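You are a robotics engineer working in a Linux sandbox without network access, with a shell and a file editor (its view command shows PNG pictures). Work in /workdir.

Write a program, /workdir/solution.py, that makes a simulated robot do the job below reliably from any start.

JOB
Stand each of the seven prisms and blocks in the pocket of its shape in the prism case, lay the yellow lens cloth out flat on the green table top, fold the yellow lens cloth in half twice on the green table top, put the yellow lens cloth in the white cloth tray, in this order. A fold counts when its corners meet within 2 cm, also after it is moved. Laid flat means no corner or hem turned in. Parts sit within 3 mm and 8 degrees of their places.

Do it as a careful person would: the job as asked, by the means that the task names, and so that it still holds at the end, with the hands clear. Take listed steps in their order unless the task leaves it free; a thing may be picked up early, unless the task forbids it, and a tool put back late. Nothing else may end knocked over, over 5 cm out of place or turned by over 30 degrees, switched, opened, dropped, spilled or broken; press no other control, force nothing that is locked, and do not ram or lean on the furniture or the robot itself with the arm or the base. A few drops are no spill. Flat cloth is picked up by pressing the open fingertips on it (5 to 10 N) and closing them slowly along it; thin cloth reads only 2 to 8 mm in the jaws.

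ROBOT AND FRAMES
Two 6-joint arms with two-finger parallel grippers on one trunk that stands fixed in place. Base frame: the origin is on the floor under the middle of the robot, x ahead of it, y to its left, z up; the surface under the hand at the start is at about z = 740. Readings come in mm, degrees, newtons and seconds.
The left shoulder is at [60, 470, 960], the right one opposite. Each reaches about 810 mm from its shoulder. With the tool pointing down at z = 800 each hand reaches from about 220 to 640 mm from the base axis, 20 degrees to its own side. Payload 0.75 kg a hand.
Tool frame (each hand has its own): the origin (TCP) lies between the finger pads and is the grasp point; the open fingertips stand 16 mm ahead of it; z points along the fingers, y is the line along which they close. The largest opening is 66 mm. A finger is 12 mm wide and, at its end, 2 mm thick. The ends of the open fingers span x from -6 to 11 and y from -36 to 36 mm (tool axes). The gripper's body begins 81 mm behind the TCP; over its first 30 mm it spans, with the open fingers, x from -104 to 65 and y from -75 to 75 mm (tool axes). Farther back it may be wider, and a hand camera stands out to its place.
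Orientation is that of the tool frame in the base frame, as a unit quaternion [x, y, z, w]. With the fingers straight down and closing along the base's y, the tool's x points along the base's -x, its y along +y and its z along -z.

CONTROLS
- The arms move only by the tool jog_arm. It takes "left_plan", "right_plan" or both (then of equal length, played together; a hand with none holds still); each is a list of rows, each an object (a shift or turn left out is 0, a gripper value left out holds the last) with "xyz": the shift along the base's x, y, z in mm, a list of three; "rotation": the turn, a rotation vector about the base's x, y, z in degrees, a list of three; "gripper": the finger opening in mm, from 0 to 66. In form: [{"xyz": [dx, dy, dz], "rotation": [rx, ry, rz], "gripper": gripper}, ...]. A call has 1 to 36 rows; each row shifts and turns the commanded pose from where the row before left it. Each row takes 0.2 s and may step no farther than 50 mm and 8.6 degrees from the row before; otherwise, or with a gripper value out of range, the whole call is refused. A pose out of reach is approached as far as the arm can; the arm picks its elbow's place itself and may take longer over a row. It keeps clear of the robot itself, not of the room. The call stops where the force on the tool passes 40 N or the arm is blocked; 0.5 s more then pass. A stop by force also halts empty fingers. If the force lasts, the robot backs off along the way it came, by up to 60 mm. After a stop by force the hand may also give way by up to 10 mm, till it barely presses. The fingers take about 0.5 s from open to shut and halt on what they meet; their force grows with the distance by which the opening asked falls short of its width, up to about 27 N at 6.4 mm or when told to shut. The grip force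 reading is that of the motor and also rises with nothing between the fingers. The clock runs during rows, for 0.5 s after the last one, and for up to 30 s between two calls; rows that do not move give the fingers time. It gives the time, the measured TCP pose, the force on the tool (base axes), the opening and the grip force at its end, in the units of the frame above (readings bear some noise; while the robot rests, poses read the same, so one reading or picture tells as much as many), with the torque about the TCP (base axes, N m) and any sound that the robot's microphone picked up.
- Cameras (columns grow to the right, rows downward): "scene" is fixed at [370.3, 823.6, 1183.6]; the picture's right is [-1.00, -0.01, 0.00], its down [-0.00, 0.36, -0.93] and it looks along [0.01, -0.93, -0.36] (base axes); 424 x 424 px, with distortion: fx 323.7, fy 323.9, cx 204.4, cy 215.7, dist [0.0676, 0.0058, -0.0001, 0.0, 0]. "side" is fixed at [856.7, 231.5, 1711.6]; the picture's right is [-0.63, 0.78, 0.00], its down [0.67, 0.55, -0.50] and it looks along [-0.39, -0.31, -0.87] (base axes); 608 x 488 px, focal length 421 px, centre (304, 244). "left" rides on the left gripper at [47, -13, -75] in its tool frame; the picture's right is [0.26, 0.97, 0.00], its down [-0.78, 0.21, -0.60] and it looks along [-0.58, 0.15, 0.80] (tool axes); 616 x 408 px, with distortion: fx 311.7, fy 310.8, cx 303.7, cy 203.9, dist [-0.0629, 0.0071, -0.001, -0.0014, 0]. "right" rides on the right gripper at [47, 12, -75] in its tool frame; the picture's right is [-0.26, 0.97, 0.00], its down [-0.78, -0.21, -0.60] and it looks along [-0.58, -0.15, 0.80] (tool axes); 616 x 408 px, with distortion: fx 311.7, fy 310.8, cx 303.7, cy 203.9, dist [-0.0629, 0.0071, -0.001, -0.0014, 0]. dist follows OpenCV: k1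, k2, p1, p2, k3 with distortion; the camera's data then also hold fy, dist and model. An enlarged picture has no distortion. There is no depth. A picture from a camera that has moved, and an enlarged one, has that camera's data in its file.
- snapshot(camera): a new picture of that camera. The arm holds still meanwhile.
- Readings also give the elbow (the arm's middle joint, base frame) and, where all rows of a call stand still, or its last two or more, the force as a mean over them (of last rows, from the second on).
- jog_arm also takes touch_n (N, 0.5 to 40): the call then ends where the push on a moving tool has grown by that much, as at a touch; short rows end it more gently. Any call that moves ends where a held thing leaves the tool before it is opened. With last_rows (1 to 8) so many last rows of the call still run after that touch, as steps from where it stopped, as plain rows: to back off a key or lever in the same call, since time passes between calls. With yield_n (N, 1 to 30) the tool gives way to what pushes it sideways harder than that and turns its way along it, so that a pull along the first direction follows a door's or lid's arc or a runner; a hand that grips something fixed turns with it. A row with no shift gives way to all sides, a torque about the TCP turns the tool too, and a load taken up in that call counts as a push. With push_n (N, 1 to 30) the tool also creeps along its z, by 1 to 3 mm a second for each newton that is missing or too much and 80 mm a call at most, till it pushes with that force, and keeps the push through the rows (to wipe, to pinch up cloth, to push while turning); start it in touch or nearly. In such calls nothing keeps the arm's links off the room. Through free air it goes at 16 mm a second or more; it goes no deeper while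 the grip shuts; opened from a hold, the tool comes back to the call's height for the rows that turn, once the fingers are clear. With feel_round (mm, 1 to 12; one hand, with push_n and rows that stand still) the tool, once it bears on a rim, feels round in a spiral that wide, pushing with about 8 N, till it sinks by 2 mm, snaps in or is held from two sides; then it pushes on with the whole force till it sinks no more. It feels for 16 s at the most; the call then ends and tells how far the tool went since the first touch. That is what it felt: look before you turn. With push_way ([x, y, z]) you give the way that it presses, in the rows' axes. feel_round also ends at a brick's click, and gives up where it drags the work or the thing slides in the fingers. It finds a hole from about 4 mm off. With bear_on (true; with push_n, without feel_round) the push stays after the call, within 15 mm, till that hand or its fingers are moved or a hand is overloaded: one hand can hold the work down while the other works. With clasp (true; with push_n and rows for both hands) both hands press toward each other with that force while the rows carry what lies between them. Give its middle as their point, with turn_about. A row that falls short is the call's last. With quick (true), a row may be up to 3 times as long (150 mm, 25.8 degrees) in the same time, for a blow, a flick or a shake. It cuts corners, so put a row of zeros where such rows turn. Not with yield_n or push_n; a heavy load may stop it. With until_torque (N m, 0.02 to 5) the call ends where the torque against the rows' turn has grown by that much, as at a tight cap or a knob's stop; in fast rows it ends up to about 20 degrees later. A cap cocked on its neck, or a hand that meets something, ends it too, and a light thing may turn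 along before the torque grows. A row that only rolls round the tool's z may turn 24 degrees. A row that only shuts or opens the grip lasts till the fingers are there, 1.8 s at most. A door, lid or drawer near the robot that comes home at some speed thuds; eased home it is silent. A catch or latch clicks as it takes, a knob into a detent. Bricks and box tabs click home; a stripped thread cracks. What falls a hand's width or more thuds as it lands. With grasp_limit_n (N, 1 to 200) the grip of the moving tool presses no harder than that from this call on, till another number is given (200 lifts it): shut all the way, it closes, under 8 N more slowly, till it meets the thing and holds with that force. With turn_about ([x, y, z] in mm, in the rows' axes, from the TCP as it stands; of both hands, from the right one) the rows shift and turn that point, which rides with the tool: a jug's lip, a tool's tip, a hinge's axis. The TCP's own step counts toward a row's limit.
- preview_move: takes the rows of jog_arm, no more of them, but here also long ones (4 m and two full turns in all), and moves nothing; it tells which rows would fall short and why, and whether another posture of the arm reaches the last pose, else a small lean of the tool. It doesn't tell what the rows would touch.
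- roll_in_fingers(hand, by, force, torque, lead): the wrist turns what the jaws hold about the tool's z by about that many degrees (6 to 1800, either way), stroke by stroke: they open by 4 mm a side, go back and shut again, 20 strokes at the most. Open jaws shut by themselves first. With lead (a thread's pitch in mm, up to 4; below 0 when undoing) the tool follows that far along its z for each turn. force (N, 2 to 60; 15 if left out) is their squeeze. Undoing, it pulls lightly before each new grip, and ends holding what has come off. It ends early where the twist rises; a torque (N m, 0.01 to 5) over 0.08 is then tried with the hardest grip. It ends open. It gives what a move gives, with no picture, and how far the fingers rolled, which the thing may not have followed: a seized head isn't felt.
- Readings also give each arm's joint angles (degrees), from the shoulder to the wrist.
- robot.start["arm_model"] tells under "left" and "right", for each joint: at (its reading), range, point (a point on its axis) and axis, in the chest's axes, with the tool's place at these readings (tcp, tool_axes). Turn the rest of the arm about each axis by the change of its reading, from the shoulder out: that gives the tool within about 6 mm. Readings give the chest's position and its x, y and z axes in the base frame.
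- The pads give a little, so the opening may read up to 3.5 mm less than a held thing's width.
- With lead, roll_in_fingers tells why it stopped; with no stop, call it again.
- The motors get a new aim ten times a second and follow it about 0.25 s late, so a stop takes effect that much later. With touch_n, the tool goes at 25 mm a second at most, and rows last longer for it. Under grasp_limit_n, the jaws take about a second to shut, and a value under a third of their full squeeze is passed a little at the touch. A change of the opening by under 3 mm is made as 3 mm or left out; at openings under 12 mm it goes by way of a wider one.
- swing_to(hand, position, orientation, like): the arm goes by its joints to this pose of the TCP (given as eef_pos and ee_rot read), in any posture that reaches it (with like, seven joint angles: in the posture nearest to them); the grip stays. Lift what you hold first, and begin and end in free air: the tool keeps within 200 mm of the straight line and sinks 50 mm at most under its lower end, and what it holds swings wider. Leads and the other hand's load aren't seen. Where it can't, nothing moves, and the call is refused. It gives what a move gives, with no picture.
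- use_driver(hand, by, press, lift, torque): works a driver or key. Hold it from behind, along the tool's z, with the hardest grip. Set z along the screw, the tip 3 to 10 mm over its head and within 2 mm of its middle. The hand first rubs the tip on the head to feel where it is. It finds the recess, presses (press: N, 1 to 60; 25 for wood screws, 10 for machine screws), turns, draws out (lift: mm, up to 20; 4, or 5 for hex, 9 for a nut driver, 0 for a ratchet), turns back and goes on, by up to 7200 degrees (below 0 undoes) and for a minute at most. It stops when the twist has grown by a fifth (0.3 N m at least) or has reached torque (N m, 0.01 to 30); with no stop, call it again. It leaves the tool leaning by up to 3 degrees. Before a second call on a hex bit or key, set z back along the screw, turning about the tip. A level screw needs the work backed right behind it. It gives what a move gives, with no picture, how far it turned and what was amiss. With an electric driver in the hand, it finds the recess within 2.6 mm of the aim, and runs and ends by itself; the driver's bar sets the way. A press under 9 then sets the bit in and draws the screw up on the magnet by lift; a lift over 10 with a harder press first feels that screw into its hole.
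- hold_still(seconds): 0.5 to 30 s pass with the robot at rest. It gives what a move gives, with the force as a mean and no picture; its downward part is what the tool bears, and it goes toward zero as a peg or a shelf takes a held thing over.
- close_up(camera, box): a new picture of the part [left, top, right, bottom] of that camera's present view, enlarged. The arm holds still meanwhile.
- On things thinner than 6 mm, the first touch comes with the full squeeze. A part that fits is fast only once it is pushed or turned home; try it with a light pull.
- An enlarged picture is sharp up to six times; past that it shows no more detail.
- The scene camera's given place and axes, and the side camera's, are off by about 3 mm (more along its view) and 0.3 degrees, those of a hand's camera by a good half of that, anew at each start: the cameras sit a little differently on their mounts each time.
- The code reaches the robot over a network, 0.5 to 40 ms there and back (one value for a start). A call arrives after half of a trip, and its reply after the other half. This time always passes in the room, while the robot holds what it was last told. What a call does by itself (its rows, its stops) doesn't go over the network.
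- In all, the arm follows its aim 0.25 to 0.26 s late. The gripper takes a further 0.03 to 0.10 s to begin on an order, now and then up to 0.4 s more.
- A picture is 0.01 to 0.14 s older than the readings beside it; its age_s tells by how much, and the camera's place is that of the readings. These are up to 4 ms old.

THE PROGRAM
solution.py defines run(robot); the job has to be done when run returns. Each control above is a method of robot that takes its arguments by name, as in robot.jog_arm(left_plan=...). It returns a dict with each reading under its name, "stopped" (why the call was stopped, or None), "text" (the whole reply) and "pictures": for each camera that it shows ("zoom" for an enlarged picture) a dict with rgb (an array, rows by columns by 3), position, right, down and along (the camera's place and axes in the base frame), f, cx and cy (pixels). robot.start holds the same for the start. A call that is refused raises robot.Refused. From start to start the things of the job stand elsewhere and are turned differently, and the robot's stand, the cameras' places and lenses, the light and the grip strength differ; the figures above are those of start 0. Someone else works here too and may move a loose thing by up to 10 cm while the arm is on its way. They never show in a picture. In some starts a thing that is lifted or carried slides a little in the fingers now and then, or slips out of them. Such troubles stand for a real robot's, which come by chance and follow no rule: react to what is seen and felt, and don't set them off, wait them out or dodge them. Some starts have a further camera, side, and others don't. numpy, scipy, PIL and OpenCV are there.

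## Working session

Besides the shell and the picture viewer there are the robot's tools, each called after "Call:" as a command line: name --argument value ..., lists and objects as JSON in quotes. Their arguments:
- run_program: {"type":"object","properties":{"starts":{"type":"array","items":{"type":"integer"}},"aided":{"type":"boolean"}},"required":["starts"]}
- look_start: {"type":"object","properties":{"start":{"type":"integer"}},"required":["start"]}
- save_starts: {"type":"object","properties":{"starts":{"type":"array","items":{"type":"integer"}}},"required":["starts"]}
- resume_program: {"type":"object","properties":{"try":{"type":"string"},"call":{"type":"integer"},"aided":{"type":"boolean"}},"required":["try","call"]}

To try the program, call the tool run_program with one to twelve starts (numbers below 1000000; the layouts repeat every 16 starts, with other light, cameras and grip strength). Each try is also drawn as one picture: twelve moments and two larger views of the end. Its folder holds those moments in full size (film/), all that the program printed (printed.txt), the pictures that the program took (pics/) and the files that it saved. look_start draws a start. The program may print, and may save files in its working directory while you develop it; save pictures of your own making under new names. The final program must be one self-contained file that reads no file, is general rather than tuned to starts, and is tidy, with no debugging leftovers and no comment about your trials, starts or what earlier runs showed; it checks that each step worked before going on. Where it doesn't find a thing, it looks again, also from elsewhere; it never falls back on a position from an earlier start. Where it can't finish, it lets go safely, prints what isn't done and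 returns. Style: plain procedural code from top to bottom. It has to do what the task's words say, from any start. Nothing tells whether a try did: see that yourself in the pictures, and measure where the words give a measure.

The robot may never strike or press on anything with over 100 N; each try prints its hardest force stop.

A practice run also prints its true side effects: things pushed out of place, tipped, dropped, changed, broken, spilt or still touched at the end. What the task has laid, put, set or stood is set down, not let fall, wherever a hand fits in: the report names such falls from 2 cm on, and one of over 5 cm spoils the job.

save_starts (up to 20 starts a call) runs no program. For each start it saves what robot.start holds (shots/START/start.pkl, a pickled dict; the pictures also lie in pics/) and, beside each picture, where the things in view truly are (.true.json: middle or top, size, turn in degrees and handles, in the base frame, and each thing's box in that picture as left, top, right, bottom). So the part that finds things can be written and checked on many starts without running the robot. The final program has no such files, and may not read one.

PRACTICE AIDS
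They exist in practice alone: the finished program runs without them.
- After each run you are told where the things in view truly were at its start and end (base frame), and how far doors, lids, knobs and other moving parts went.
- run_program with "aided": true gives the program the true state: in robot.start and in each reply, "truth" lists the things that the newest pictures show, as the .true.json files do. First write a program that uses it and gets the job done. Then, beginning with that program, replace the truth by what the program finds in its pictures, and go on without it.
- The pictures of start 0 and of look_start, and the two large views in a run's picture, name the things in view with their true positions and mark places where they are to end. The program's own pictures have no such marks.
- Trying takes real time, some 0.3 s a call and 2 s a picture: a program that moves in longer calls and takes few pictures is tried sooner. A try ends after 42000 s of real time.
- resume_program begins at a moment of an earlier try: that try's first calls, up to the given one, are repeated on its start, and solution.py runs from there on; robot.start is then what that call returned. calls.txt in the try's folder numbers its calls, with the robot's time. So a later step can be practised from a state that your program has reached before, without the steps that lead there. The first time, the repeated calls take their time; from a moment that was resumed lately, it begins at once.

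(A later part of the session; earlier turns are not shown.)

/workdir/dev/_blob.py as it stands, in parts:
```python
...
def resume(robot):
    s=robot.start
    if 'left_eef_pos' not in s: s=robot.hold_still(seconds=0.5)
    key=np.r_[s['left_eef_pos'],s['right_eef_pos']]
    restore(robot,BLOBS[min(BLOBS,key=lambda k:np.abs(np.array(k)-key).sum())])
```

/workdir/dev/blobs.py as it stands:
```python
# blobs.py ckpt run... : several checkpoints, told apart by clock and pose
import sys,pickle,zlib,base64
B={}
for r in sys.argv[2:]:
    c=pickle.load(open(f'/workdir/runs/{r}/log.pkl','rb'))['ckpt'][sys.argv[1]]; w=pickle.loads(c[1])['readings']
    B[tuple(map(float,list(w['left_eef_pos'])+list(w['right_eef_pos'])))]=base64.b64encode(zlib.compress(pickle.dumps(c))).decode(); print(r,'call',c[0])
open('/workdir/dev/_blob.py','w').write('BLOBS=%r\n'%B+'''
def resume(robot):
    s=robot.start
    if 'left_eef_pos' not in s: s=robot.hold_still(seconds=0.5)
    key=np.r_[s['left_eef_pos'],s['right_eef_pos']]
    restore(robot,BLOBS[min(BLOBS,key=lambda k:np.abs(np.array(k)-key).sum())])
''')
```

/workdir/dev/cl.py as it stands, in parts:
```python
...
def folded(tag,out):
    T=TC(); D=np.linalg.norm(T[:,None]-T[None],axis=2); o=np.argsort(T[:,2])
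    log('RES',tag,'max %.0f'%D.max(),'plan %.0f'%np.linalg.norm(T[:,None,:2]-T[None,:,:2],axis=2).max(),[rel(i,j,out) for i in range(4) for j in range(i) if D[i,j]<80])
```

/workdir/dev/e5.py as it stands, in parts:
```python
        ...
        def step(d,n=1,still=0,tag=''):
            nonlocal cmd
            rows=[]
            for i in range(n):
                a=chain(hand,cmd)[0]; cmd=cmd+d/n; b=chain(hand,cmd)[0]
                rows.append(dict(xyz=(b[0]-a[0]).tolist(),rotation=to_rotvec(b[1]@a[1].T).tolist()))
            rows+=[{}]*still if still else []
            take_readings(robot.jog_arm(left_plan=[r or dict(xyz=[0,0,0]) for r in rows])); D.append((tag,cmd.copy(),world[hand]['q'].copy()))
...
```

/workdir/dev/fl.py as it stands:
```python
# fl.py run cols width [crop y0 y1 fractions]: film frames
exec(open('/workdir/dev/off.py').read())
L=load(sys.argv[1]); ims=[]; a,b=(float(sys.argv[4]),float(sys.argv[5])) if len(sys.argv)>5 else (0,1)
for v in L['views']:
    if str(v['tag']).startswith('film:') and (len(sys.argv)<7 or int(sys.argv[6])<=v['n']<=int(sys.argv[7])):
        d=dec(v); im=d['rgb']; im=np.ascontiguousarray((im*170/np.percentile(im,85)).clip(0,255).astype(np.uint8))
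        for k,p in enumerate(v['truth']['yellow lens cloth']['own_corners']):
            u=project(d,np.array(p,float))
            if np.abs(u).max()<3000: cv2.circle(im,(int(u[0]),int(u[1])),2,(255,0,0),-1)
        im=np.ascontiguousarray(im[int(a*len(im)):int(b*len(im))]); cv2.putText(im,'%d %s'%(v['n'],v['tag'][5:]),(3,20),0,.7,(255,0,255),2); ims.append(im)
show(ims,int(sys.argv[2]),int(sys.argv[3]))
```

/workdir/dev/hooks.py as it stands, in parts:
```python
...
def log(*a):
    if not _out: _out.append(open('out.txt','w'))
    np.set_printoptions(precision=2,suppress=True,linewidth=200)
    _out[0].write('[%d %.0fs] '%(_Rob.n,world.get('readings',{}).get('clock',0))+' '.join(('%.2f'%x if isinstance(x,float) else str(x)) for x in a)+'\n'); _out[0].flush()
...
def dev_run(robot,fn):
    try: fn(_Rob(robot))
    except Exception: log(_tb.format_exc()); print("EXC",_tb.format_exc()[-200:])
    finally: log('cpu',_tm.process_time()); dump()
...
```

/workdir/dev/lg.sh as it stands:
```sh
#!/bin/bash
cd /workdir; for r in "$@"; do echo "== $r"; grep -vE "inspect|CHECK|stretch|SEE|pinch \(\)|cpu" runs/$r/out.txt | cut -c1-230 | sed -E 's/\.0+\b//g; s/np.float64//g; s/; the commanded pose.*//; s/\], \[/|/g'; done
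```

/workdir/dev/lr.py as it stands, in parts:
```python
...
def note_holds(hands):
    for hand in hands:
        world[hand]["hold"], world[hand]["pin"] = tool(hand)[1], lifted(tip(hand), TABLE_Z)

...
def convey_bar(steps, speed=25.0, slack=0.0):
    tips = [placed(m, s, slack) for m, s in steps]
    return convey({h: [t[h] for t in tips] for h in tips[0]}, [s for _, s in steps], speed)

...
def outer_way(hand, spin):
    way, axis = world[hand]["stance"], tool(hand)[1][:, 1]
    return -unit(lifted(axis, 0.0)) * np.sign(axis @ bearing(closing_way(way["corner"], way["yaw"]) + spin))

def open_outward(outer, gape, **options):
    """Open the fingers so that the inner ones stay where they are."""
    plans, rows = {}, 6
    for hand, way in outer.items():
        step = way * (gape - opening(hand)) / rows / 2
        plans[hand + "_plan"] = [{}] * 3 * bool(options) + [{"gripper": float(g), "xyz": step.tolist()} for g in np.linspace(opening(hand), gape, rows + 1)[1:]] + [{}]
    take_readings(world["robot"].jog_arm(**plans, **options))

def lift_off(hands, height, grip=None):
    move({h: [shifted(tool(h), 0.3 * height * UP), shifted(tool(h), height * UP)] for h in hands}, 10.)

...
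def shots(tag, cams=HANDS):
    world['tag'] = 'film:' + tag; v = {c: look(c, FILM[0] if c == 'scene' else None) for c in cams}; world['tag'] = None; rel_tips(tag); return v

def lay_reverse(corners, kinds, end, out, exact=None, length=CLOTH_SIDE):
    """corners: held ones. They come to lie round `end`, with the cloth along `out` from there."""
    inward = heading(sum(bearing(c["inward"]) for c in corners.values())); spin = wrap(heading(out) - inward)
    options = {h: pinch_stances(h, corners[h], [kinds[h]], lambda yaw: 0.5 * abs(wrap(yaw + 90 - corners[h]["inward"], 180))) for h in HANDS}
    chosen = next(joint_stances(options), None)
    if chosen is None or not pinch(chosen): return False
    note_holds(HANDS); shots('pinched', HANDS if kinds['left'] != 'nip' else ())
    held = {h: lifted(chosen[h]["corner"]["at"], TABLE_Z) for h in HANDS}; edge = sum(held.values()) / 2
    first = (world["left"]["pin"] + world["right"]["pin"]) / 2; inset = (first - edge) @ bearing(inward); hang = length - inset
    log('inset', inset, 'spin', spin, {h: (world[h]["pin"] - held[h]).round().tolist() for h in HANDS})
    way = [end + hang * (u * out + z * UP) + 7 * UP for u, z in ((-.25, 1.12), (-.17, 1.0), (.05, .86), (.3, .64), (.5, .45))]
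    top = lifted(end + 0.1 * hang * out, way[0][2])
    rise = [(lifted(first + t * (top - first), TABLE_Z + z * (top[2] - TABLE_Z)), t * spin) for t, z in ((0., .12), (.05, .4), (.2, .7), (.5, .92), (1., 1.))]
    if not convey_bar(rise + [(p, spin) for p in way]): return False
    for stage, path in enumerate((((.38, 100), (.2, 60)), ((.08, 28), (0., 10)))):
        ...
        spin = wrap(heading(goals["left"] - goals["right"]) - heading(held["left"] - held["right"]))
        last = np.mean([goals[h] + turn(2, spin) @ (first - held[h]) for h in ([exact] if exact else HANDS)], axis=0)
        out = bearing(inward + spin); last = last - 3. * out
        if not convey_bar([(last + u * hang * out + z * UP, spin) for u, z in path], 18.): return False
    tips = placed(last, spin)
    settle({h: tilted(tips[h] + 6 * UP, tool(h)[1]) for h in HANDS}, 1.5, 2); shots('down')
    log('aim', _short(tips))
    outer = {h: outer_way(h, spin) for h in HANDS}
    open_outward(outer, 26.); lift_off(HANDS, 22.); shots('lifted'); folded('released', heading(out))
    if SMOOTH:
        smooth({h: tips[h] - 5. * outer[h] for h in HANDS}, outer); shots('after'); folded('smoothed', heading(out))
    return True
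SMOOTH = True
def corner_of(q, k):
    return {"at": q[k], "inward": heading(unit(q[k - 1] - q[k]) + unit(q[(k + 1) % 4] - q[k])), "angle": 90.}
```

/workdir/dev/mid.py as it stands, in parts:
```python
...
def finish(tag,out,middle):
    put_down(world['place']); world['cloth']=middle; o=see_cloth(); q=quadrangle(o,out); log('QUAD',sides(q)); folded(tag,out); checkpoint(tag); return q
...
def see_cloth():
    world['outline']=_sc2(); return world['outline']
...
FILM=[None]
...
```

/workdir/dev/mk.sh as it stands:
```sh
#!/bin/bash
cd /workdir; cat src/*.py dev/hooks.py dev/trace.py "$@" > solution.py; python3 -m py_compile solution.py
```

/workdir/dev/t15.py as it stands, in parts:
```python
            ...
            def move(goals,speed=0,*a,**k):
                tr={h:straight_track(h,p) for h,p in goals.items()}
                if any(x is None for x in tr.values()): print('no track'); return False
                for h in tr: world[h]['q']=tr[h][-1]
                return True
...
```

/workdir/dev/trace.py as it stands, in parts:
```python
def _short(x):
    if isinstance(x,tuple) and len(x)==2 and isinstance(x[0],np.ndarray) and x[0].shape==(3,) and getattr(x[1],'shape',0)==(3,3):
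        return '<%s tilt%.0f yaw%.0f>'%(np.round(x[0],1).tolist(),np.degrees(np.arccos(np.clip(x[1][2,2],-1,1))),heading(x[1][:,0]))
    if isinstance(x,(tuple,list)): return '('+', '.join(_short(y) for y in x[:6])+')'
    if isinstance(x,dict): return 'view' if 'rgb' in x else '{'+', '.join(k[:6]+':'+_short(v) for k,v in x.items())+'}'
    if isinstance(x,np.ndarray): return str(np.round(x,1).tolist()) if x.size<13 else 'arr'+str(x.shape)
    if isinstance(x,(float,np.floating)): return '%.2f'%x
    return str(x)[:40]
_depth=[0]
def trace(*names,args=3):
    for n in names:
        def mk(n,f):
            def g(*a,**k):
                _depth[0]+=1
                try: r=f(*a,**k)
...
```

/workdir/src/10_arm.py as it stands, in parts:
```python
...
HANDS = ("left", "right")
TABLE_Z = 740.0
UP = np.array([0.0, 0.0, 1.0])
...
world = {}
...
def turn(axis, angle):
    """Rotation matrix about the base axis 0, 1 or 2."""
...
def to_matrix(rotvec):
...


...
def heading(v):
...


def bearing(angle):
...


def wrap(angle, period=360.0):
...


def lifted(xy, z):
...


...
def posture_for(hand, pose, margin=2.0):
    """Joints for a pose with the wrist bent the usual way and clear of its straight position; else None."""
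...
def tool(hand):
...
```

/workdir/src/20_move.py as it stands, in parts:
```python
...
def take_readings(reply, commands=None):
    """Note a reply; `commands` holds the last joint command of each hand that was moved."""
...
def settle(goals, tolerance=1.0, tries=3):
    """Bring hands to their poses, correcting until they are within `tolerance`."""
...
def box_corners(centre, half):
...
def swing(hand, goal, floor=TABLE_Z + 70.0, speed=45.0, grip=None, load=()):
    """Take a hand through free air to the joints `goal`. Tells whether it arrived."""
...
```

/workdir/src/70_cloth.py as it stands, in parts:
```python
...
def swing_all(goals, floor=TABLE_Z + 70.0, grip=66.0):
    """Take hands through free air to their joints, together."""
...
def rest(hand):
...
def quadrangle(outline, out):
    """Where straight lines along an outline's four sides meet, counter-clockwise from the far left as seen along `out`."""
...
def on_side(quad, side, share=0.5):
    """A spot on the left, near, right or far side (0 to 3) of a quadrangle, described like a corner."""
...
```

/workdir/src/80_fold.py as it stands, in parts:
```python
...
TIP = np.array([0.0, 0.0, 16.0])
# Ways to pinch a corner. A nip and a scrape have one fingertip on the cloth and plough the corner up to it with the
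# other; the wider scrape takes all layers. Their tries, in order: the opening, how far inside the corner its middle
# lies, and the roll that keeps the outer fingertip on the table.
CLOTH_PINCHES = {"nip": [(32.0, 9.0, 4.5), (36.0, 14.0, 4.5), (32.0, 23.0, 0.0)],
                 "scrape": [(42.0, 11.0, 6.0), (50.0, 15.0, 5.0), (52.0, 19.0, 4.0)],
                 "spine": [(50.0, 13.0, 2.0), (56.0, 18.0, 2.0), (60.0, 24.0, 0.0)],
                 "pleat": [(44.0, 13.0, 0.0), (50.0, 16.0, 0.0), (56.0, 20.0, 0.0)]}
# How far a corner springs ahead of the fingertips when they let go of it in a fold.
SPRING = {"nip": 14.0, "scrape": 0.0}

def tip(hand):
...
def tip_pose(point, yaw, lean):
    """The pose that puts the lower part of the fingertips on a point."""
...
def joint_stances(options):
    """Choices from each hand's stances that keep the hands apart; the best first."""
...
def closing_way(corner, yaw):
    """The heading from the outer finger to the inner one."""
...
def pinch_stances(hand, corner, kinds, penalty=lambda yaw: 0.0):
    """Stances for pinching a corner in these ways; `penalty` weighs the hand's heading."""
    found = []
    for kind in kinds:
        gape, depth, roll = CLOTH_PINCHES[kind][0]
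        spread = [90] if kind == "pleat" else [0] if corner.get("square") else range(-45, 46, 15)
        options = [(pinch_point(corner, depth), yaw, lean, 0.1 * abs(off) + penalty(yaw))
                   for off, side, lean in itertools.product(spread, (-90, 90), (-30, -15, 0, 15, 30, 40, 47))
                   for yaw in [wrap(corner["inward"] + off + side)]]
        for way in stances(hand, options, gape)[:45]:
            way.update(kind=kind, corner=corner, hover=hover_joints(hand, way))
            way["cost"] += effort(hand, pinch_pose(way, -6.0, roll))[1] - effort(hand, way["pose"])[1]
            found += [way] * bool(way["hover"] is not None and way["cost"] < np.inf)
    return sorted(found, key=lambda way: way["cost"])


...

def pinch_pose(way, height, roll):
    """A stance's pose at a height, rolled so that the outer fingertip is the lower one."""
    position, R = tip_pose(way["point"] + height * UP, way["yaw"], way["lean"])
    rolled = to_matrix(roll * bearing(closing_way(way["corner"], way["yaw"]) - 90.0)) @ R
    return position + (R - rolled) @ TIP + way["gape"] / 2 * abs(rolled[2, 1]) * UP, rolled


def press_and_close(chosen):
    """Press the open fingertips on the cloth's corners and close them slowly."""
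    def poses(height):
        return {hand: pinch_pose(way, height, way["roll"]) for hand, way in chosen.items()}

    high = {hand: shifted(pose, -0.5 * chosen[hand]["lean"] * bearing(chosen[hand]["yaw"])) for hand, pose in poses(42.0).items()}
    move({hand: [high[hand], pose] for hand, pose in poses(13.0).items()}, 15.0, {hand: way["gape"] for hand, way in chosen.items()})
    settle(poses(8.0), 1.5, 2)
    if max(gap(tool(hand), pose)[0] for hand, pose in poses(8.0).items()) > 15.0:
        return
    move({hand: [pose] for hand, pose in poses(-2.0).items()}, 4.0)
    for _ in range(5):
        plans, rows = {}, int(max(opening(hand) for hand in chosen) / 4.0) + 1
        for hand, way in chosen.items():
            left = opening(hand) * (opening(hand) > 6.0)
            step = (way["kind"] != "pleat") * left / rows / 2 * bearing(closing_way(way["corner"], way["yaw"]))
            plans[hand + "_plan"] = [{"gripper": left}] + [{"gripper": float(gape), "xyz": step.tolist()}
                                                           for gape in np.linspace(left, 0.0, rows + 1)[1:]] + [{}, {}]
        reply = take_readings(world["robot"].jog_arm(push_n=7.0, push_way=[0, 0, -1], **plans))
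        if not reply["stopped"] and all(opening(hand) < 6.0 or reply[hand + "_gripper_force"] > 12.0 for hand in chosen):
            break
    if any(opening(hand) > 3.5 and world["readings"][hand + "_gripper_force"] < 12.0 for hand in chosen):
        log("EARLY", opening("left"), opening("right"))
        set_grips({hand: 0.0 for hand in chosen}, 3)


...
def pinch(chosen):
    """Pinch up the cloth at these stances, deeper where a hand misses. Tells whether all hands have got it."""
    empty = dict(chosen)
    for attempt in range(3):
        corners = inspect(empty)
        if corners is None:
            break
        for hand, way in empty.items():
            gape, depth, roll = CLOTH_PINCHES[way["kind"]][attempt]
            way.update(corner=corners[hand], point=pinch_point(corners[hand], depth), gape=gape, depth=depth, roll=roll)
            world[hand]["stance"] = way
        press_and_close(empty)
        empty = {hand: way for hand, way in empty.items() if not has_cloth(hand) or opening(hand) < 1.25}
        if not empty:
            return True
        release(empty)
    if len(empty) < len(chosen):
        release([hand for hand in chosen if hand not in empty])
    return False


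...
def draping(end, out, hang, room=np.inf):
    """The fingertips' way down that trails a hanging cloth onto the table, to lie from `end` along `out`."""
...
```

```bash
cd /workdir; dev/lg.sh 050_start37 | cut -c1-260; python3 dev/fl.py 050_start37 6 300 0 .75
```

```text
== 050_start37
[89 164s] [[533, 152|247, 136|250, -146|536, -141]] [400.   0. 740.] [ 370. -302.  743.] [567.88 339.59 757.  ]
[97 175s] PINCH l nip 9 off 0 lean 15 ang 90 k2 d13 z13 used open 1.70
[97 175s] PINCH r nip 9 off 0 lean 15 ang 90 k3 d17 z10 used open 1.90
[97 175s]   tips pinched {'l': ([528, 123, 743], 1.7, [(2, [6, 5, 8])]), 'r': ([521, -120, 740], 1.9, [(3, [10, 2, 20])])}
[97 175s] inset 5.38 spin -1.43 {'left': [-3, -20, 0], 'right': [-8, 17, 0]}
[97 175s] devs [[(0,0,0),(0,0,0)],[(0,0,0),(0,0,0)],[(0,0,0),(0,0,0)],[(0,0,0),(0,0,0)],[(0,0,0),(0,0,0)],[(0,20,0),(0,20,0)],[(0,10,0),(0,10,0)],[(0,0,0),(0,0,0)],[(0,0,0),(0,0,0)],[(0,0,0),(0,0,0)]]
[100 183s]   tips look0 {'l': ([327, 134, 865], 1.7, [(2, [6, 4, 8])]), 'r': ([314, -111, 870], 1.9, [(3, [10, 2, 16])])}
[100 183s] goals {left:[476.3, 150.5, 740], right:[466.7, -129.9, 740]} {left:[466, 145.9], right:[449.6, -139]} [[462, -142, 741|478, 150, 741|333, 138, 873|324, -109, 886]]
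[100 183s] devs [[(0,0,0),(0,0,0)],[(0,0,0),(0,-15,0)]]
[103 186s]   tips look1 {'l': ([402, 126, 798], 1.7, [(2, [6, 4, 8])]), 'r': ([383, -120, 794], 1.9, [(3, [13, 5, 17])])}
[103 186s] goals {left:[466, 145.9, 740], right:[449.6, -139, 740]} {left:[464.9, 145.5], right:[444, -140]} [[463, -142, 741|475, 150, 741|408, 130, 806|396, -115, 811]]
[103 186s] devs [[(0,0,0),(0,-15,0)],[(0,0,0),(0,-15,0)]]
[108 190s]   tips down {'l': ([464, 123, 746], 1.7, [(1, [16, 25, -5]), (2, [5, 5, 8])]), 'r': ([440, -121, 744], 1.9, [(0, [30, -21, -3]), (3, [14, 5, 18])])}
[108 190s] aim {left:[463.4, 122.3, 740], right:[440.5, -120, 740]}
[112 194s]   tips lifted {'l': ([472, 128, 770], 26.2, [(1, [7, 22, -29]), (2, [10, 11, -27])]), 'r': ([446, -126, 767], 26.2, [(0, [24, -16, -26]), (3, [20, -6, -16])])}
[112 194s] RES released max 292 plan 292 ['2/1: -3 +11 +2', '3/0: +4 -10 +10']
[121 204s]   tips smoothed {'l': ([475, 133, 745], 52.1, [(1, [1, 14, -4]), (2, [7, 5, -3])]), 'r': ([448, -126, 740], 52.1, [(0, [17, -8, 1]), (3, [16, 2, 11])])}
[124 206s]   tips after {'l': ([476, 135, 772], 51.9, [(1, [-1, 15, -31]), (2, [6, 7, -26])]), 'r': ([452, -131, 772], 51.9, [(0, [14, -7, -31]), (3, [13, 2, -22])])}
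[124 206s] RES smoothed max 288 plan 288 ['2/1: -7 +8 +5', '3/0: +1 -9 +9']
[127 210s] QUAD [144. 293. 145. 284.]
[127 210s] RES fold1 max 288 plan 288 ['2/1: +7 -8 +5', '3/0: -1 +9 +9']
[135 222s] PINCH l scrape 11 off 0 lean 0 ang 90 k1 d10 z0 new open 1.30
[135 222s] PINCH r scrape 11 off 0 lean 40 ang 90 k1 d144 z0 used open 1.90
[137 222s]   tips pinched {'l': ([454, 126, 741], 1.3, [(1, [7, 5, -1]), (2, [10, 0, 12])]), 'r': ([351, 150, 747], 1.9, [])}
[137 222s] inset 12.24 spin -26.69 {'left': [-11, -21, 0], 'right': [21, -4, 0]}
[137 222s] devs [[(0,0,0),(0,0,0)],[(0,0,0),(0,0,0)],[(0,10,0),(0,0,-20)],[(0,20,0),(0,10,-20)],[(25,30,-20),(0,10,-20)],[(0,30,-20),(0,45,0)],[(0,30,-20),(0,30,-20)],[(0,30,-20),(0,20,0)],[(0,30,-20),(0,10,0)],[(0,30,-20),(0,0,-2
[141 232s]   tips look0 {'l': ([417, -106, 875], 1.3, [(2, [10, 6, 11])]), 'r': ([338, -41, 864], 1.9, [])}
[141 232s] goals {left:[507.9, 16.3, 740], right:[392.1, 83.7, 740]} {left:None, right:None} [[428, 102, 741|398, -10, 755|427, -100, 886|540, 6, 741]]
[141 232s] devs [[(0,30,-20),(0,0,-20)],[(0,30,-20),(0,0,-20)]]
[144 235s]   tips look1 {'l': ([459, -46, 805], 1.3, [(2, [9, 6, 10])]), 'r': ([379, 22, 792], 1.9, [(1, [24, -23, -47])])}
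[144 235s] goals {left:[507.9, 16.3, 740], right:[392.1, 83.7, 740]} {left:None, right:None} [[428, 103, 741|403, -1, 745|468, -40, 815|542, 8, 741]]
[144 235s] devs [[(0,20,-20),(-12,0,0)],[(-12,20,-20),(0,0,0)]]
[149 239s]   tips down {'l': ([490, 5, 749], 1.3, [(2, [9, 4, 11]), (3, [58, 9, -8])]), 'r': ([411, 72, 747], 1.9, [(0, [28, 45, -6]), (1, [4, -51, -6])])}
[149 239s] aim {left:[490.5, 5.2, 740], right:[410, 73.2, 740]}
[153 243s]   tips lifted {'l': ([499, 6, 765], 26, [(2, [23, 6, -13]), (3, [62, 9, -24])]), 'r': ([402, 79, 757], 26, [(0, [49, 38, -15]), (1, [22, -58, -14])])}
[153 243s] RES released max 150 plan 150 ['3/2: -22 +32 -11']
[161 252s]   tips smoothed {'l': ([511, -1, 748], 52.7, [(2, [14, 3, 4]), (3, [50, 4, -7])]), 'r': ([410, 93, 749], 51.7, [(0, [53, 40, 5])])}
[164 254s]   tips after {'l': ([508, 5, 768], 52.5, [(2, [18, 1, -19]), (3, [52, 3, -27])]), 'r': ([406, 91, 772], 51.4, [(0, [56, 38, -18])])}
[164 254s] RES smoothed max 156 plan 156 ['3/2: -19 +28 -8']
[182 266s] QUAD [161. 231. 165. 182.]
[182 266s] RES fold2 max 156 plan 156 ['3/2: -19 +28 -8']
```

View /workdir/v/a.png

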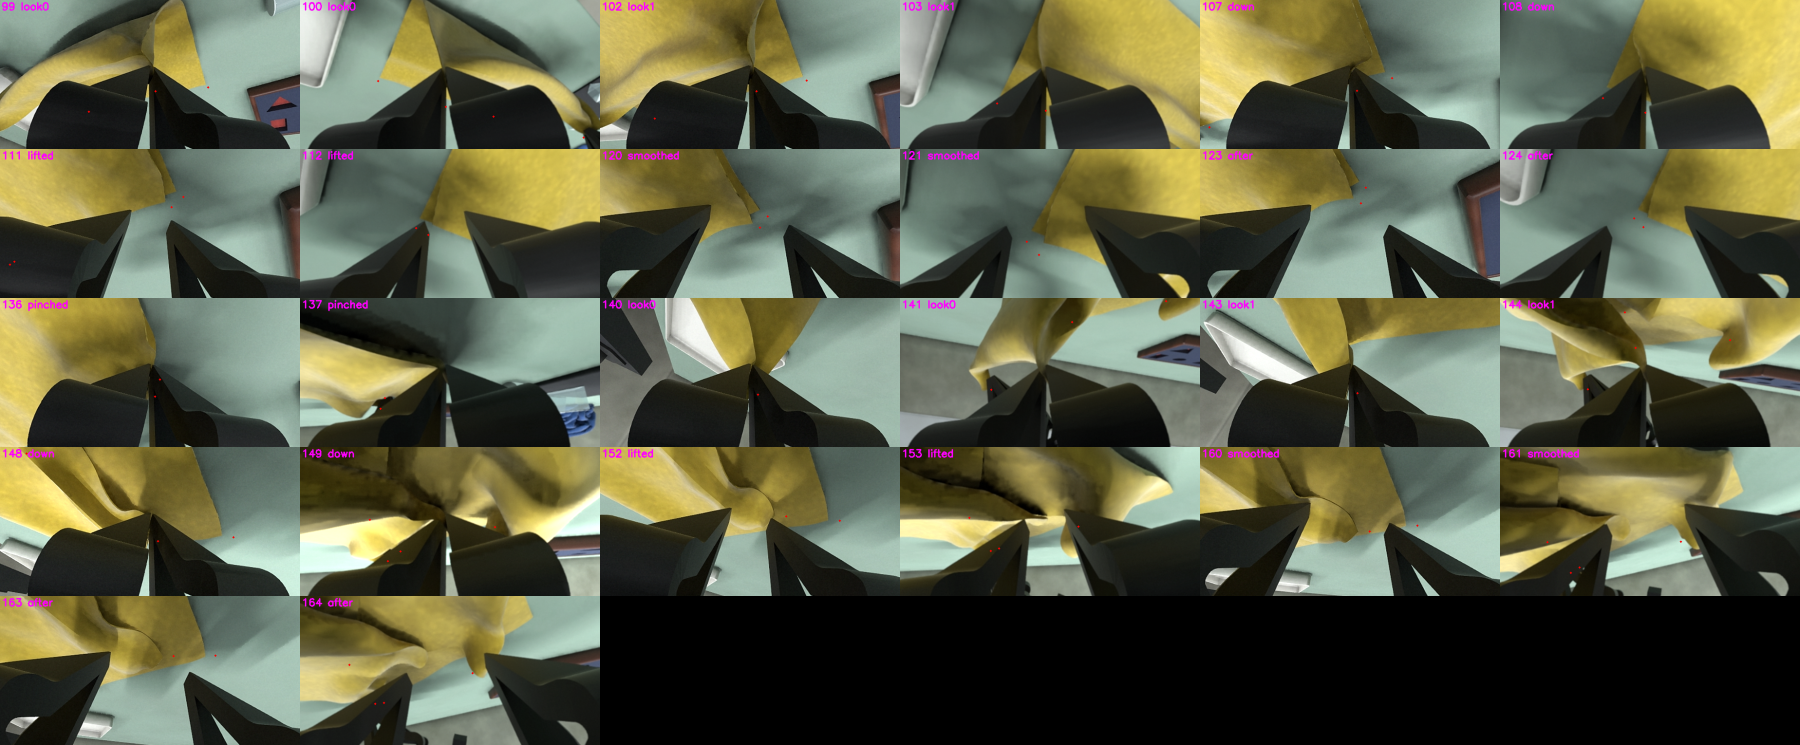

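```bash
cd /workdir; python3 - <<'EOF'
s=open('src/80_fold.py').read()
a=s.index("# Ways to pinch a corner."); b=s.index("# How far a corner springs")
s=s[:a]+'''# Ways to pinch a corner. A nip and a scrape have one fingertip on the cloth and plough the corner up to it with the
# other; the wider scrape takes all layers. Their tries, in order: the opening, how far inside the corner its middle
# lies, and how much lower the outer fingertip is, to stay on the table.
CLOTH_PINCHES = {"nip": [(32.0, 9.0, 1.8), (36.0, 14.0, 1.8), (32.0, 23.0, 0.0)],
                 "scrape": [(50.0, 17.0, 2.4), (56.0, 20.0, 3.0), (52.0, 19.0, 4.0)],
                 "tuck": [(44.0, 38.0, 0.0), (50.0, 44.0, 0.0), (56.0, 50.0, 0.0)],
                 "spine": [(50.0, 13.0, 2.0), (56.0, 18.0, 2.0), (60.0, 24.0, 0.0)],
                 "pleat": [(44.0, 13.0, 0.0), (50.0, 16.0, 0.0), (56.0, 20.0, 0.0)]}
'''+s[b:]
s=s.replace('''def pinch_pose(way, height, roll):
    """A stance's pose at a height, rolled so that the outer fingertip is the lower one."""
    position, R = tip_pose(way["point"] + height * UP, way["yaw"], way["lean"])
    rolled = to_matrix(roll * bearing(closing_way(way["corner"], way["yaw"]) - 90.0)) @ R
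''','''def roll_for(way, drop, gape):
    """The turn that makes the outer fingertip lower than the inner one by `drop`."""
    return np.degrees(drop / np.maximum(gape, 14.0))[..., None] * bearing(closing_way(way["corner"], way["yaw"]) - 90.0)


def pinch_pose(way, height, drop):
    """A stance's pose at a height, rolled so that the outer fingertip is the lower one."""
    position, R = tip_pose(way["point"] + height * UP, way["yaw"], way["lean"])
    rolled = to_matrix(roll_for(way, drop, way["gape"])) @ R
''')
s=s.replace('gape, depth, roll = CLOTH','gape, depth, drop = CLOTH').replace('pinch_pose(way, -6.0, roll)','pinch_pose(way, -6.0, drop)').replace('way["roll"]','way["drop"]').replace('depth=depth, roll=roll','depth=depth, drop=drop')
s=s.replace('''            step = (way["kind"] != "pleat") * left / rows / 2 * bearing(closing_way(way["corner"], way["yaw"]))
            plans[hand + "_plan"] = [{"gripper": left}] + [{"gripper": float(gape), "xyz": step.tolist()}
                                                           for gape in np.linspace(left, 0.0, rows + 1)[1:]] + [{}, {}]
''','''            step = (way["kind"] != "pleat") * left / rows / 2 * bearing(closing_way(way["corner"], way["yaw"]))
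            gapes = np.linspace(left, 0.0, rows + 1)
            plans[hand + "_plan"] = [{"gripper": left}] + [
                {"gripper": float(gape), "xyz": step.tolist(), "rotation": roll.tolist()}
                for gape, roll in zip(gapes[1:], np.diff(roll_for(way, way["drop"], gapes), axis=0))] + [{}, {}]
''')
open('src/80_fold.py','w').write(s)
EOF
python3 dev/blobs.py fold1 050_start37; cp dev/_blob.py dev/_b50.py;  python3 dev/blobs.py flat 042_start35 042_start36 042_start37 042_start40 042_start41 042_start43 2>&1 | tail -3; grep CHECK runs/042_start37/out.txt
```

```text
050_start37 call 127
042_start40 call 112
042_start41 call 121
042_start43 call 113
[48 86s] CHECKPOINT cal 48
[50 89s] CHECKPOINT w0 50
[65 122s] CHECKPOINT w1 65
[86 163s] CHECKPOINT flat 86
[101 201s] CHECKPOINT fold1 101
```

```bash
cd /workdir; cp dev/_blob.py dev/_b42.py; cat >> dev/lr.py <<'EOF'
def grab(corners, kinds):
    options = {h: pinch_stances(h, corners[h], [kinds[h]], lambda yaw: 0.5 * abs(wrap(yaw + 90 - corners[h]["inward"], 180))) for h in corners}
    chosen = next(joint_stances(options), None)
    if chosen is None or not pinch(chosen): return None
    note_holds(corners); log('pins', {h: (turn(2, -w["corner"]["inward"]) @ (world[h]["pin"] - lifted(w["corner"]["at"], TABLE_Z))).round().tolist() for h, w in chosen.items()})
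    return chosen
EOF
cat > dev/e46.py <<'EOF'
def main(robot):
    resume(robot); ex,ey=np.eye(3)[:2]
    for kinds in (dict(left='tuck',right='scrape'),dict(left='scrape',right='tuck')):
        q=quadrangle(see_cloth(),0.); folded('before',0.)
        ch=grab(dict(left=corner_of(q,0),right=corner_of(q,3)),kinds); shots('pinched')
        if not ch: return
        first=(world['left']['pin']+world['right']['pin'])/2
        convey_bar([(first+30*UP-5*ex,0.),(first+80*UP-35*ex,0.)],15.); shots('up')
        convey_bar([(first+30*UP-5*ex,0.),(first+6*UP,0.)],15.)
        open_outward({h:outer_way(h,0.) for h in HANDS},36.); lift_off(HANDS,25.); shots('released'); folded('after',0.)
def run(robot): dev_run(robot,main)
EOF
dev/mk.sh dev/_b50.py dev/cl.py dev/mid.py dev/lr.py dev/e46.py
```

```text
(no output)
```

Call:
resume_program --try "050_start37" --call 127 --aided true

```text
start 37: the program ran to its end; ended at 271 s after 51 calls; force stops 0; side effects: optics tray was pushed out of place; picture: runs/051_start37/film.png
truly, at the start (base frame, mm): prism case middle [575.0, 342.0, 749.0], turned 96.0 degrees; triangular prism middle [302.0, 299.0, 761.0], turned -60.0 degrees; half round block middle [307.0, 475.0, 761.0], turned -98.0 degrees; right angle prism middle [348.0, 543.0, 758.0], turned 105.0 degrees; oblong block middle [300.0, 366.0, 761.0], turned -161.0 degrees; round rod lens middle [375.0, 251.0, 753.0], turned -180.0 degrees; splitter cube middle [413.0, 430.0, 758.0], turned -81.0 degrees; trapezoid prism middle [366.0, 344.0, 761.0], turned -5.0 degrees; yellow lens cloth middle [595.0, -212.0, 760.0], its own corners [[570.0, -127.0, 741.0], [598.0, -208.0, 740.0], [661.0, -331.0, 741.0], [571.0, -242.0, 765.0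]], 19% lying open; green table top top [635.0, 350.0, 740.0], turned -90.0 degrees; white cloth tray inside top [394.0, -195.0, 743.0], turned -98.0 degrees; black pad middle [335.0, 400.0, 743.0], turned -90.0 degrees; white cloth tray middle [394.0, -195.0, 752.0], turned -98.0 degrees
truly, at the end (base frame, mm): prism case middle [575.0, 342.0, 749.0], turned 96.0 degrees; triangular prism middle [302.0, 299.0, 761.0], turned -60.0 degrees; half round block middle [307.0, 475.0, 761.0], turned -98.0 degrees; right angle prism middle [348.0, 543.0, 758.0], turned 105.0 degrees; oblong block middle [300.0, 366.0, 761.0], turned -161.0 degrees; round rod lens middle [375.0, 251.0, 753.0], turned -180.0 degrees; splitter cube middle [413.0, 430.0, 758.0], turned -81.0 degrees; trapezoid prism middle [366.0, 344.0, 761.0], turned -5.0 degrees; yellow lens cloth middle [397.0, 4.0, 743.0], its own corners [[471.0, -129.0, 741.0], [459.0, 140.0, 741.0], [456.0, 121.0, 742.0], [429.0, -124.0, 748.0]], 49% lying open; green table top top [635.0, 350.0, 740.0], turned -90.0 degrees; white cloth tray inside top [376.0, -301.0, 743.0], turned -99.0 degrees; white cloth tray middle [376.0, -301.0, 752.0], turned -99.0 degrees; black pad middle [335.0, 400.0, 743.0], turned -90.0 degrees
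```

```bash
cd /workdir; dev/lg.sh 051_start37 | grep -v devs | cut -c1-260; python3 dev/fl.py 051_start37 6 300 0 .75
```

```text
== 051_start37
[130 211s] RES before max 288 plan 288 ['2/1: +7 -8 +5', '3/0: -1 +9 +9']
[138 223s] PINCH l tuck 38 off 0 lean 0 ang 90 k1 d12 z0 new open 0
[138 223s] PINCH r scrape 17 off 0 lean 0 ang 90 k0 d11 z0 new open 2.10
[147 238s] PINCH l tuck 44 off 0 lean 0 ang 90 k2 d9 z4 used open 2.70
[147 238s] pins {'left': [61, 3, 0], 'right': [42, -2, 0]}
[149 238s]   tips pinched {'l': ([412, 87, 742], 2.7, [(1, [16, 25, -2]), (2, [21, 23, 0])]), 'r': ([427, -105, 738], 2.1, [(0, [10, 1, 6]), (3, [14, 1, 39])])}
[152 240s]   tips up {'l': ([368, 86, 817], 2.5, [(1, [16, 13, -36]), (2, [27, 5, -24])]), 'r': ([389, -103, 816], 2.1, [(0, [9, 1, 4]), (3, [13, 0, 38])])}
[157 246s]   tips released {'l': ([423, 98, 771], 36.3, [(1, [25, 34, -30]), (2, [32, 21, -29])]), 'r': ([436, -116, 766], 35.7, [(0, [20, -13, -25]), (3, [23, -12, -11])])}
[157 246s] RES after max 261 plan 261 ['2/1: +7 -13 +1', '3/0: +3 +1 +14']
[160 250s] RES before max 261 plan 261 ['2/1: +7 -13 +1', '3/0: +3 +1 +14']
[168 262s] PINCH l scrape 17 off 0 lean 15 ang 90 k2 d10 z1 used open 2.50
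[168 262s] PINCH r tuck 38 off 0 lean 0 ang 90 k0 d4 z0 used open 1.70
[168 262s] pins {'left': [38, 8, 0], 'right': [51, -1, 0]}
[170 262s]   tips pinched {'l': ([418, 89, 744], 2.5, [(1, [5, 26, -3]), (2, [4, 6, -3])]), 'r': ([419, -89, 739], 1.7, [(0, [15, -19, 1]), (3, [19, -17, 6])])}
[173 265s]   tips up {'l': ([373, 89, 815], 2.5, [(1, [17, 18, -32]), (2, [5, 6, -4])]), 'r': ([377, -86, 813], 1.7, [(3, [18, -22, -2])])}
[178 271s]   tips released {'l': ([428, 100, 768], 35.5, [(1, [31, 40, -27]), (2, [28, 21, -26])]), 'r': ([425, -101, 770], 36.3, [(0, [46, -28, -29]), (3, [4, -23, -22])])}
[178 271s] RES after max 269 plan 269 ['2/1: -3 -19 +1', '3/0: -42 +5 +7']
```

View /workdir/v/a.png

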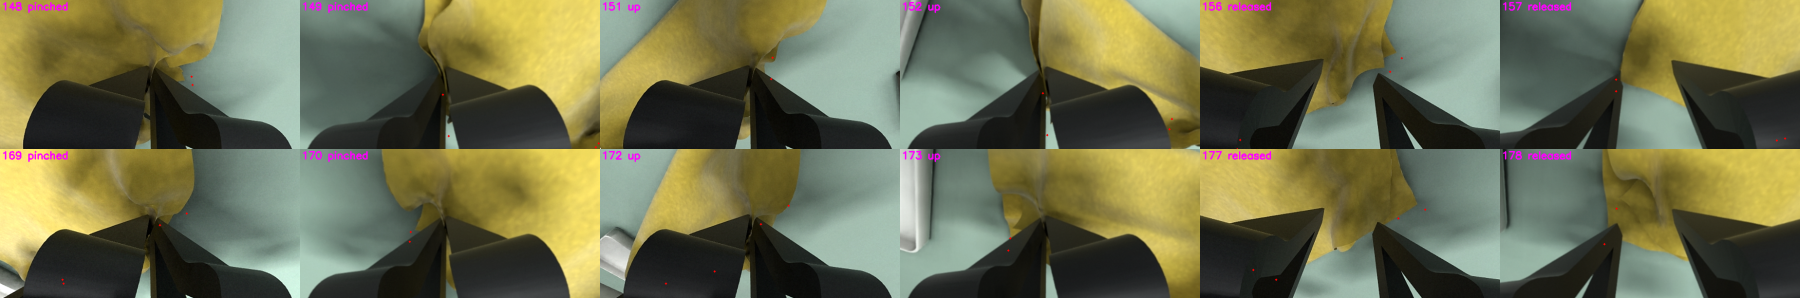

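```bash
cd /workdir; python3 - <<'EOF'
s=open('dev/lr.py').read()
s=s.replace('''    options = {h: pinch_stances(h, corners[h], [kinds[h]], lambda yaw: 0.5 * abs(wrap(yaw + 90 - corners[h]["inward"], 180))) for h in HANDS}
    chosen = next(joint_stances(options), None)
    if chosen is None or not pinch(chosen): return False
    note_holds(HANDS); shots(''','''    chosen = grab(corners, kinds)
    if chosen is None: return False
    shots(''')
s=s.replace("SMOOTH = True","SMOOTH = False").replace("open_outward(outer, 26.)","open_outward(outer, 36. if exact else 28.)")
s=s.replace("def grab(corners, kinds):\n","def grab(corners, kinds):\n    for h in HANDS:\n        if h not in corners: swing(h, rest(h))\n")
s+='''
def carry_one(hand, spot, end, out, hang=125.):
    chosen = grab({hand: spot}, {hand: 'spine'})
    if chosen is None: return False
    shots('pinched', (hand,)); folded('pinched', spot['inward'])
    spin = wrap(heading(out) - spot['inward']); first = world[hand]['pin']; way = draping(end, out, hang); top = lifted(end + 0.7 * hang * out, way[0][2] + 15.)
    up = [(lifted(first + t * (top - first), TABLE_Z + z * (top[2] - TABLE_Z)), t * spin) for t, z in ((0., .2), (.05, .55), (.2, .9), (.5, 1.), (1., 1.))]
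    if not convey_bar(up): return False
    shots('hanging', ('scene',)); folded('hanging', heading(out))
    if not convey_bar([(p, spin) for p in way], 18.): return False
    shots('down', (hand,)); folded('down', heading(out))
    open_outward({hand: outer_way(hand, spin)}, 36.); lift_off([hand], 35.); shots('released', (hand,)); folded('released', heading(out))
    return True
'''
open('dev/lr.py','w').write(s)
EOF
cat > dev/e45.py <<'EOF'
def main(robot):
    resume(robot); ex,ey=np.eye(3)[:2]; q=quadrangle(see_cloth(),0.); log(q.round().tolist(),world['place'][0],world['tray'][0],world['case'][0])
    FILM[0]=box_corners([400,-100,830],[150,50,90])
    mid=world['place'][0]+[15,15,0]; out=bearing(150.)
    if not lay_reverse(dict(left=corner_of(q,0),right=corner_of(q,3)),dict(left='nip',right='nip'),mid-72*out,out): return
    q=finish('fold1',-30.,mid)
    out=bearing(20.); end=mid+[-100,-90,0]
    if not lay_reverse(dict(left=corner_of(q,2),right=corner_of(q,3)),dict(left='scrape',right='scrape'),end,out,'right'): return
    q=finish('fold2',20.,end+70*out)
    tray=world['tray']; out=bearing(200+wrap(heading(tray[1][:,0])-200,90.))
    carry_one('right',on_side(q,3),tray[0]-45*out,out); finish('tray',0.,tray[0])
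def run(robot): dev_run(robot,main)
EOF
dev/mk.sh dev/_b42.py dev/cl.py dev/mid.py dev/lr.py dev/e45.py
```

```text
(no output)
```

Call:
resume_program --try "042_start37" --call 86 --aided true

```text
start 37: the program ran to its end; ended at 214 s after 40 calls; force stops 0; side effects: optics tray was pushed out of place; lens cloth is still touched; picture: runs/052_start37/film.png
truly, at the start (base frame, mm): prism case middle [575.0, 342.0, 749.0], turned 96.0 degrees; triangular prism middle [302.0, 299.0, 761.0], turned -60.0 degrees; half round block middle [307.0, 475.0, 761.0], turned -98.0 degrees; right angle prism middle [348.0, 543.0, 758.0], turned 105.0 degrees; oblong block middle [300.0, 366.0, 761.0], turned -161.0 degrees; round rod lens middle [375.0, 251.0, 753.0], turned -180.0 degrees; splitter cube middle [413.0, 430.0, 758.0], turned -81.0 degrees; trapezoid prism middle [366.0, 344.0, 761.0], turned -5.0 degrees; yellow lens cloth middle [595.0, -212.0, 760.0], its own corners [[570.0, -127.0, 741.0], [598.0, -208.0, 740.0], [661.0, -331.0, 741.0], [571.0, -242.0, 765.0]], 19% lying open; green table top top [635.0, 350.0, 740.0], turned -90.0 degrees; white cloth tray inside top [394.0, -195.0, 743.0], turned -98.0 degrees; black pad middle [335.0, 400.0, 743.0], turned -90.0 degrees; white cloth tray middle [394.0, -195.0, 752.0], turned -98.0 degrees
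truly, at the end (base frame, mm): prism case middle [575.0, 342.0, 749.0], turned 96.0 degrees; triangular prism middle [302.0, 299.0, 761.0], turned -60.0 degrees; half round block middle [307.0, 475.0, 761.0], turned -98.0 degrees; right angle prism middle [348.0, 543.0, 758.0], turned 105.0 degrees; oblong block middle [300.0, 366.0, 761.0], turned -161.0 degrees; round rod lens middle [375.0, 251.0, 753.0], turned -180.0 degrees; splitter cube middle [413.0, 430.0, 758.0], turned -81.0 degrees; trapezoid prism middle [366.0, 344.0, 761.0], turned -5.0 degrees; yellow lens cloth middle [430.0, -9.0, 747.0], its own corners [[411.0, -152.0, 741.0], [562.0, 79.0, 741.0], [558.0, 73.0, 750.0], [403.0, -125.0, 814.0]], 48% lying open; green table top top [635.0, 350.0, 740.0], turned -90.0 degrees; white cloth tray inside top [376.0, -301.0, 743.0], turned -99.0 degrees; white cloth tray middle [376.0, -301.0, 752.0], turned -99.0 degrees
```

```bash
cd /workdir; dev/lg.sh 052_start37 | grep -v devs | cut -c1-260; python3 dev/fl.py 052_start37 6 300 0 .75
```

```text
== 052_start37
[89 164s] [[533, 150|247, 137|251, -146|536, -140]] [400.   0. 740.] [ 370. -302.  743.] [567.88 339.59 757.  ]
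[97 176s] PINCH l nip 9 off 0 lean 15 ang 90 k2 d11 z13 used open 1.70
[97 176s] PINCH r nip 9 off 0 lean 15 ang 90 k3 d16 z10 used open 1.70
[97 176s] pins {'left': [17, 10, 0], 'right': [23, -7, 0]}
[97 176s]   tips pinched {'l': ([529, 124, 743], 1.7, [(2, [6, 5, 10])]), 'r': ([518, -115, 740], 1.7, [(3, [12, 2, 25])])}
[97 176s] inset 8.13 spin -31.22 {'left': [-4, -20, 0], 'right': [-12, 21, 0]}
[100 184s]   tips look0 {'l': ([415, 145, 868], 1.5, [(2, [8, 3, 10])]), 'r': ([282, -52, 862], 1.7, [(3, [9, -1, 22])])}
[100 184s] goals {left:[551, 97.8, 740], right:[403.7, -139.8, 740]} {left:None, right:[391.6, -156.8]} [[402, -162, 741|565, 80, 741|423, 148, 878|291, -53, 884]]
[103 187s]   tips look1 {'l': ([480, 101, 796], 1.5, [(2, [8, 3, 10])]), 'r': ([348, -100, 792], 1.7, [(3, [14, 3, 22])])}
[103 187s] goals {left:[551, 97.8, 740], right:[391.6, -156.8, 740]} {left:[549.1, 81.7], right:[394.2, -160.8]} [[405, -165, 741|561, 83, 741|488, 104, 806|362, -97, 814]]
[108 191s]   tips down {'l': ([537, 62, 747], 1.5, [(1, [26, 16, -6]), (2, [6, 5, 10])]), 'r': ([400, -135, 746], 1.7, [(0, [13, -34, -5]), (3, [14, 4, 23])])}
[108 191s] aim {left:[535.5, 62.3, 740], right:[399.9, -134.4, 740]}
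[112 194s]   tips lifted {'l': ([546, 64, 765], 27.9, [(1, [18, 16, -24]), (2, [12, 7, -12])]), 'r': ([405, -146, 766], 28.3, [(0, [8, -23, -25]), (3, [12, -10, -14])])}
[112 194s] RES released max 291 plan 291 ['2/1: +1 +11 +12', '3/0: +3 -13 +11']
[115 198s] QUAD [141. 290. 144. 293.]
[115 198s] RES fold1 max 291 plan 291 ['2/1: -1 -11 +12', '3/0: -3 +13 +11']
[123 211s] PINCH l scrape 17 off 0 lean 15 ang 90 k3 d147 z11 used open 1.50
[123 211s] PINCH r scrape 17 off -15 lean -30 ang 90 k0 d9 z0 new open 2.10
[123 211s] pins {'left': [42, -9, 0], 'right': [41, -6, 0]}
[125 211s]   tips pinched {'l': ([326, -93, 744], 1.5, []), 'r': ([400, -124, 740], 2.1, [(0, [19, 1, 0]), (3, [9, -2, 21])])}
[125 211s] inset 28.12 spin -38.47 {'left': [43, 1, 0], 'right': [-4, 41, 0]}
[126 211s] STOPPED jog_arm stopped in row 4 (left hand): the held thing left the tool
```

View /workdir/v/a.png

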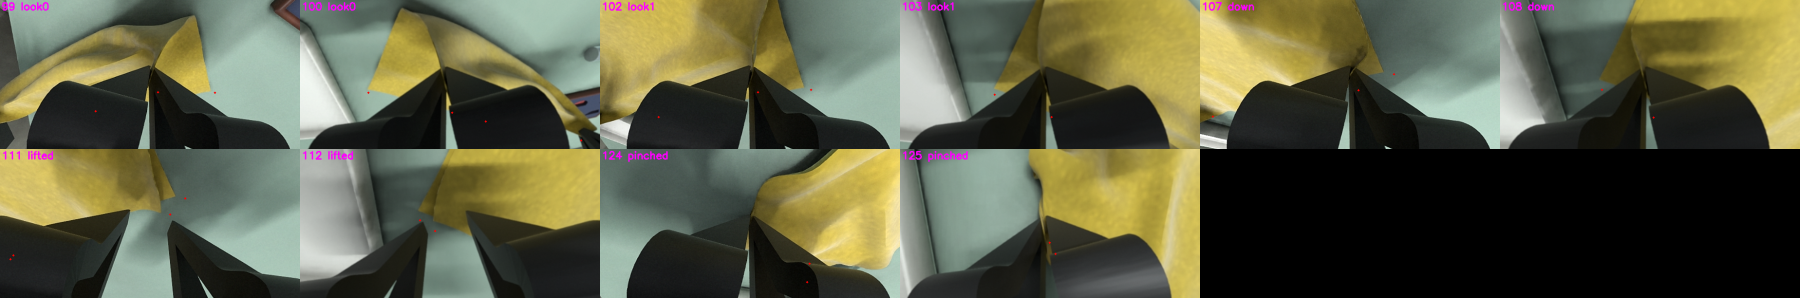

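```bash
cd /workdir; cat > dev/e47.py <<'EOF'
def level_test(sets,gape=60.):
    def poses(r,z):
        out={}
        for h,(p,yaw,lean) in sets.items():
            way=dict(point=lifted(p,TABLE_Z),yaw=yaw,lean=lean,gape=gape,corner=dict(inward=yaw+90.))
            out[h]=pinch_pose(way,z,np.radians(r)*gape)
        return out
    swing_all({h:posture_for(h,p) for h,p in poses(0.,60.).items()},grip=gape)
    rec={h:[] for h in sets}
    for r in (-4,-2,-1,0,1,2,4):
        move({h:[p] for h,p in poses(r,9.).items()},15.); settle(poses(r,7.),1.5,1); m0={h:np.array(world['readings'][h+'_moment']) for h in sets}
        move({h:[p] for h,p in poses(r,-2.).items()},4.)
        o=take_readings(world['robot'].jog_arm(push_n=7.,push_way=[0,0,-1],**{h+'_plan':[{}]*5 for h in sets}))
        for h,(p,yaw,lean) in sets.items():
            R=tool(h)[1]; ax=bearing(yaw); y=R[:,1]*np.sign(R[:,1]@bearing(yaw+90))
            rec[h].append((r,round(float(np.degrees(np.arcsin(y[2]))),1),round(float(tip(h)[2]-740),2),round(float(np.array(o[h+'_moment'])@ax),2),round(o[h+'_force'][2],1)))
    for h in sets: log(h,sets[h],rec[h])
    lift_off(list(sets),40.)
def main(robot):
    resume(robot)
    level_test(dict(left=((280,190),-90.,0.),right=((280,-100),90.,0.)))
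    level_test(dict(left=((520,190),-45.,15.),right=((520,-165),45.,15.)))
    level_test(dict(left=((285,-50),-60.,30.),right=((510,-165),-140.,-30.)))
def run(robot): dev_run(robot,main)
EOF
dev/mk.sh dev/_b50.py dev/cl.py dev/mid.py dev/lr.py dev/e47.py
```

```text
(no output)
```

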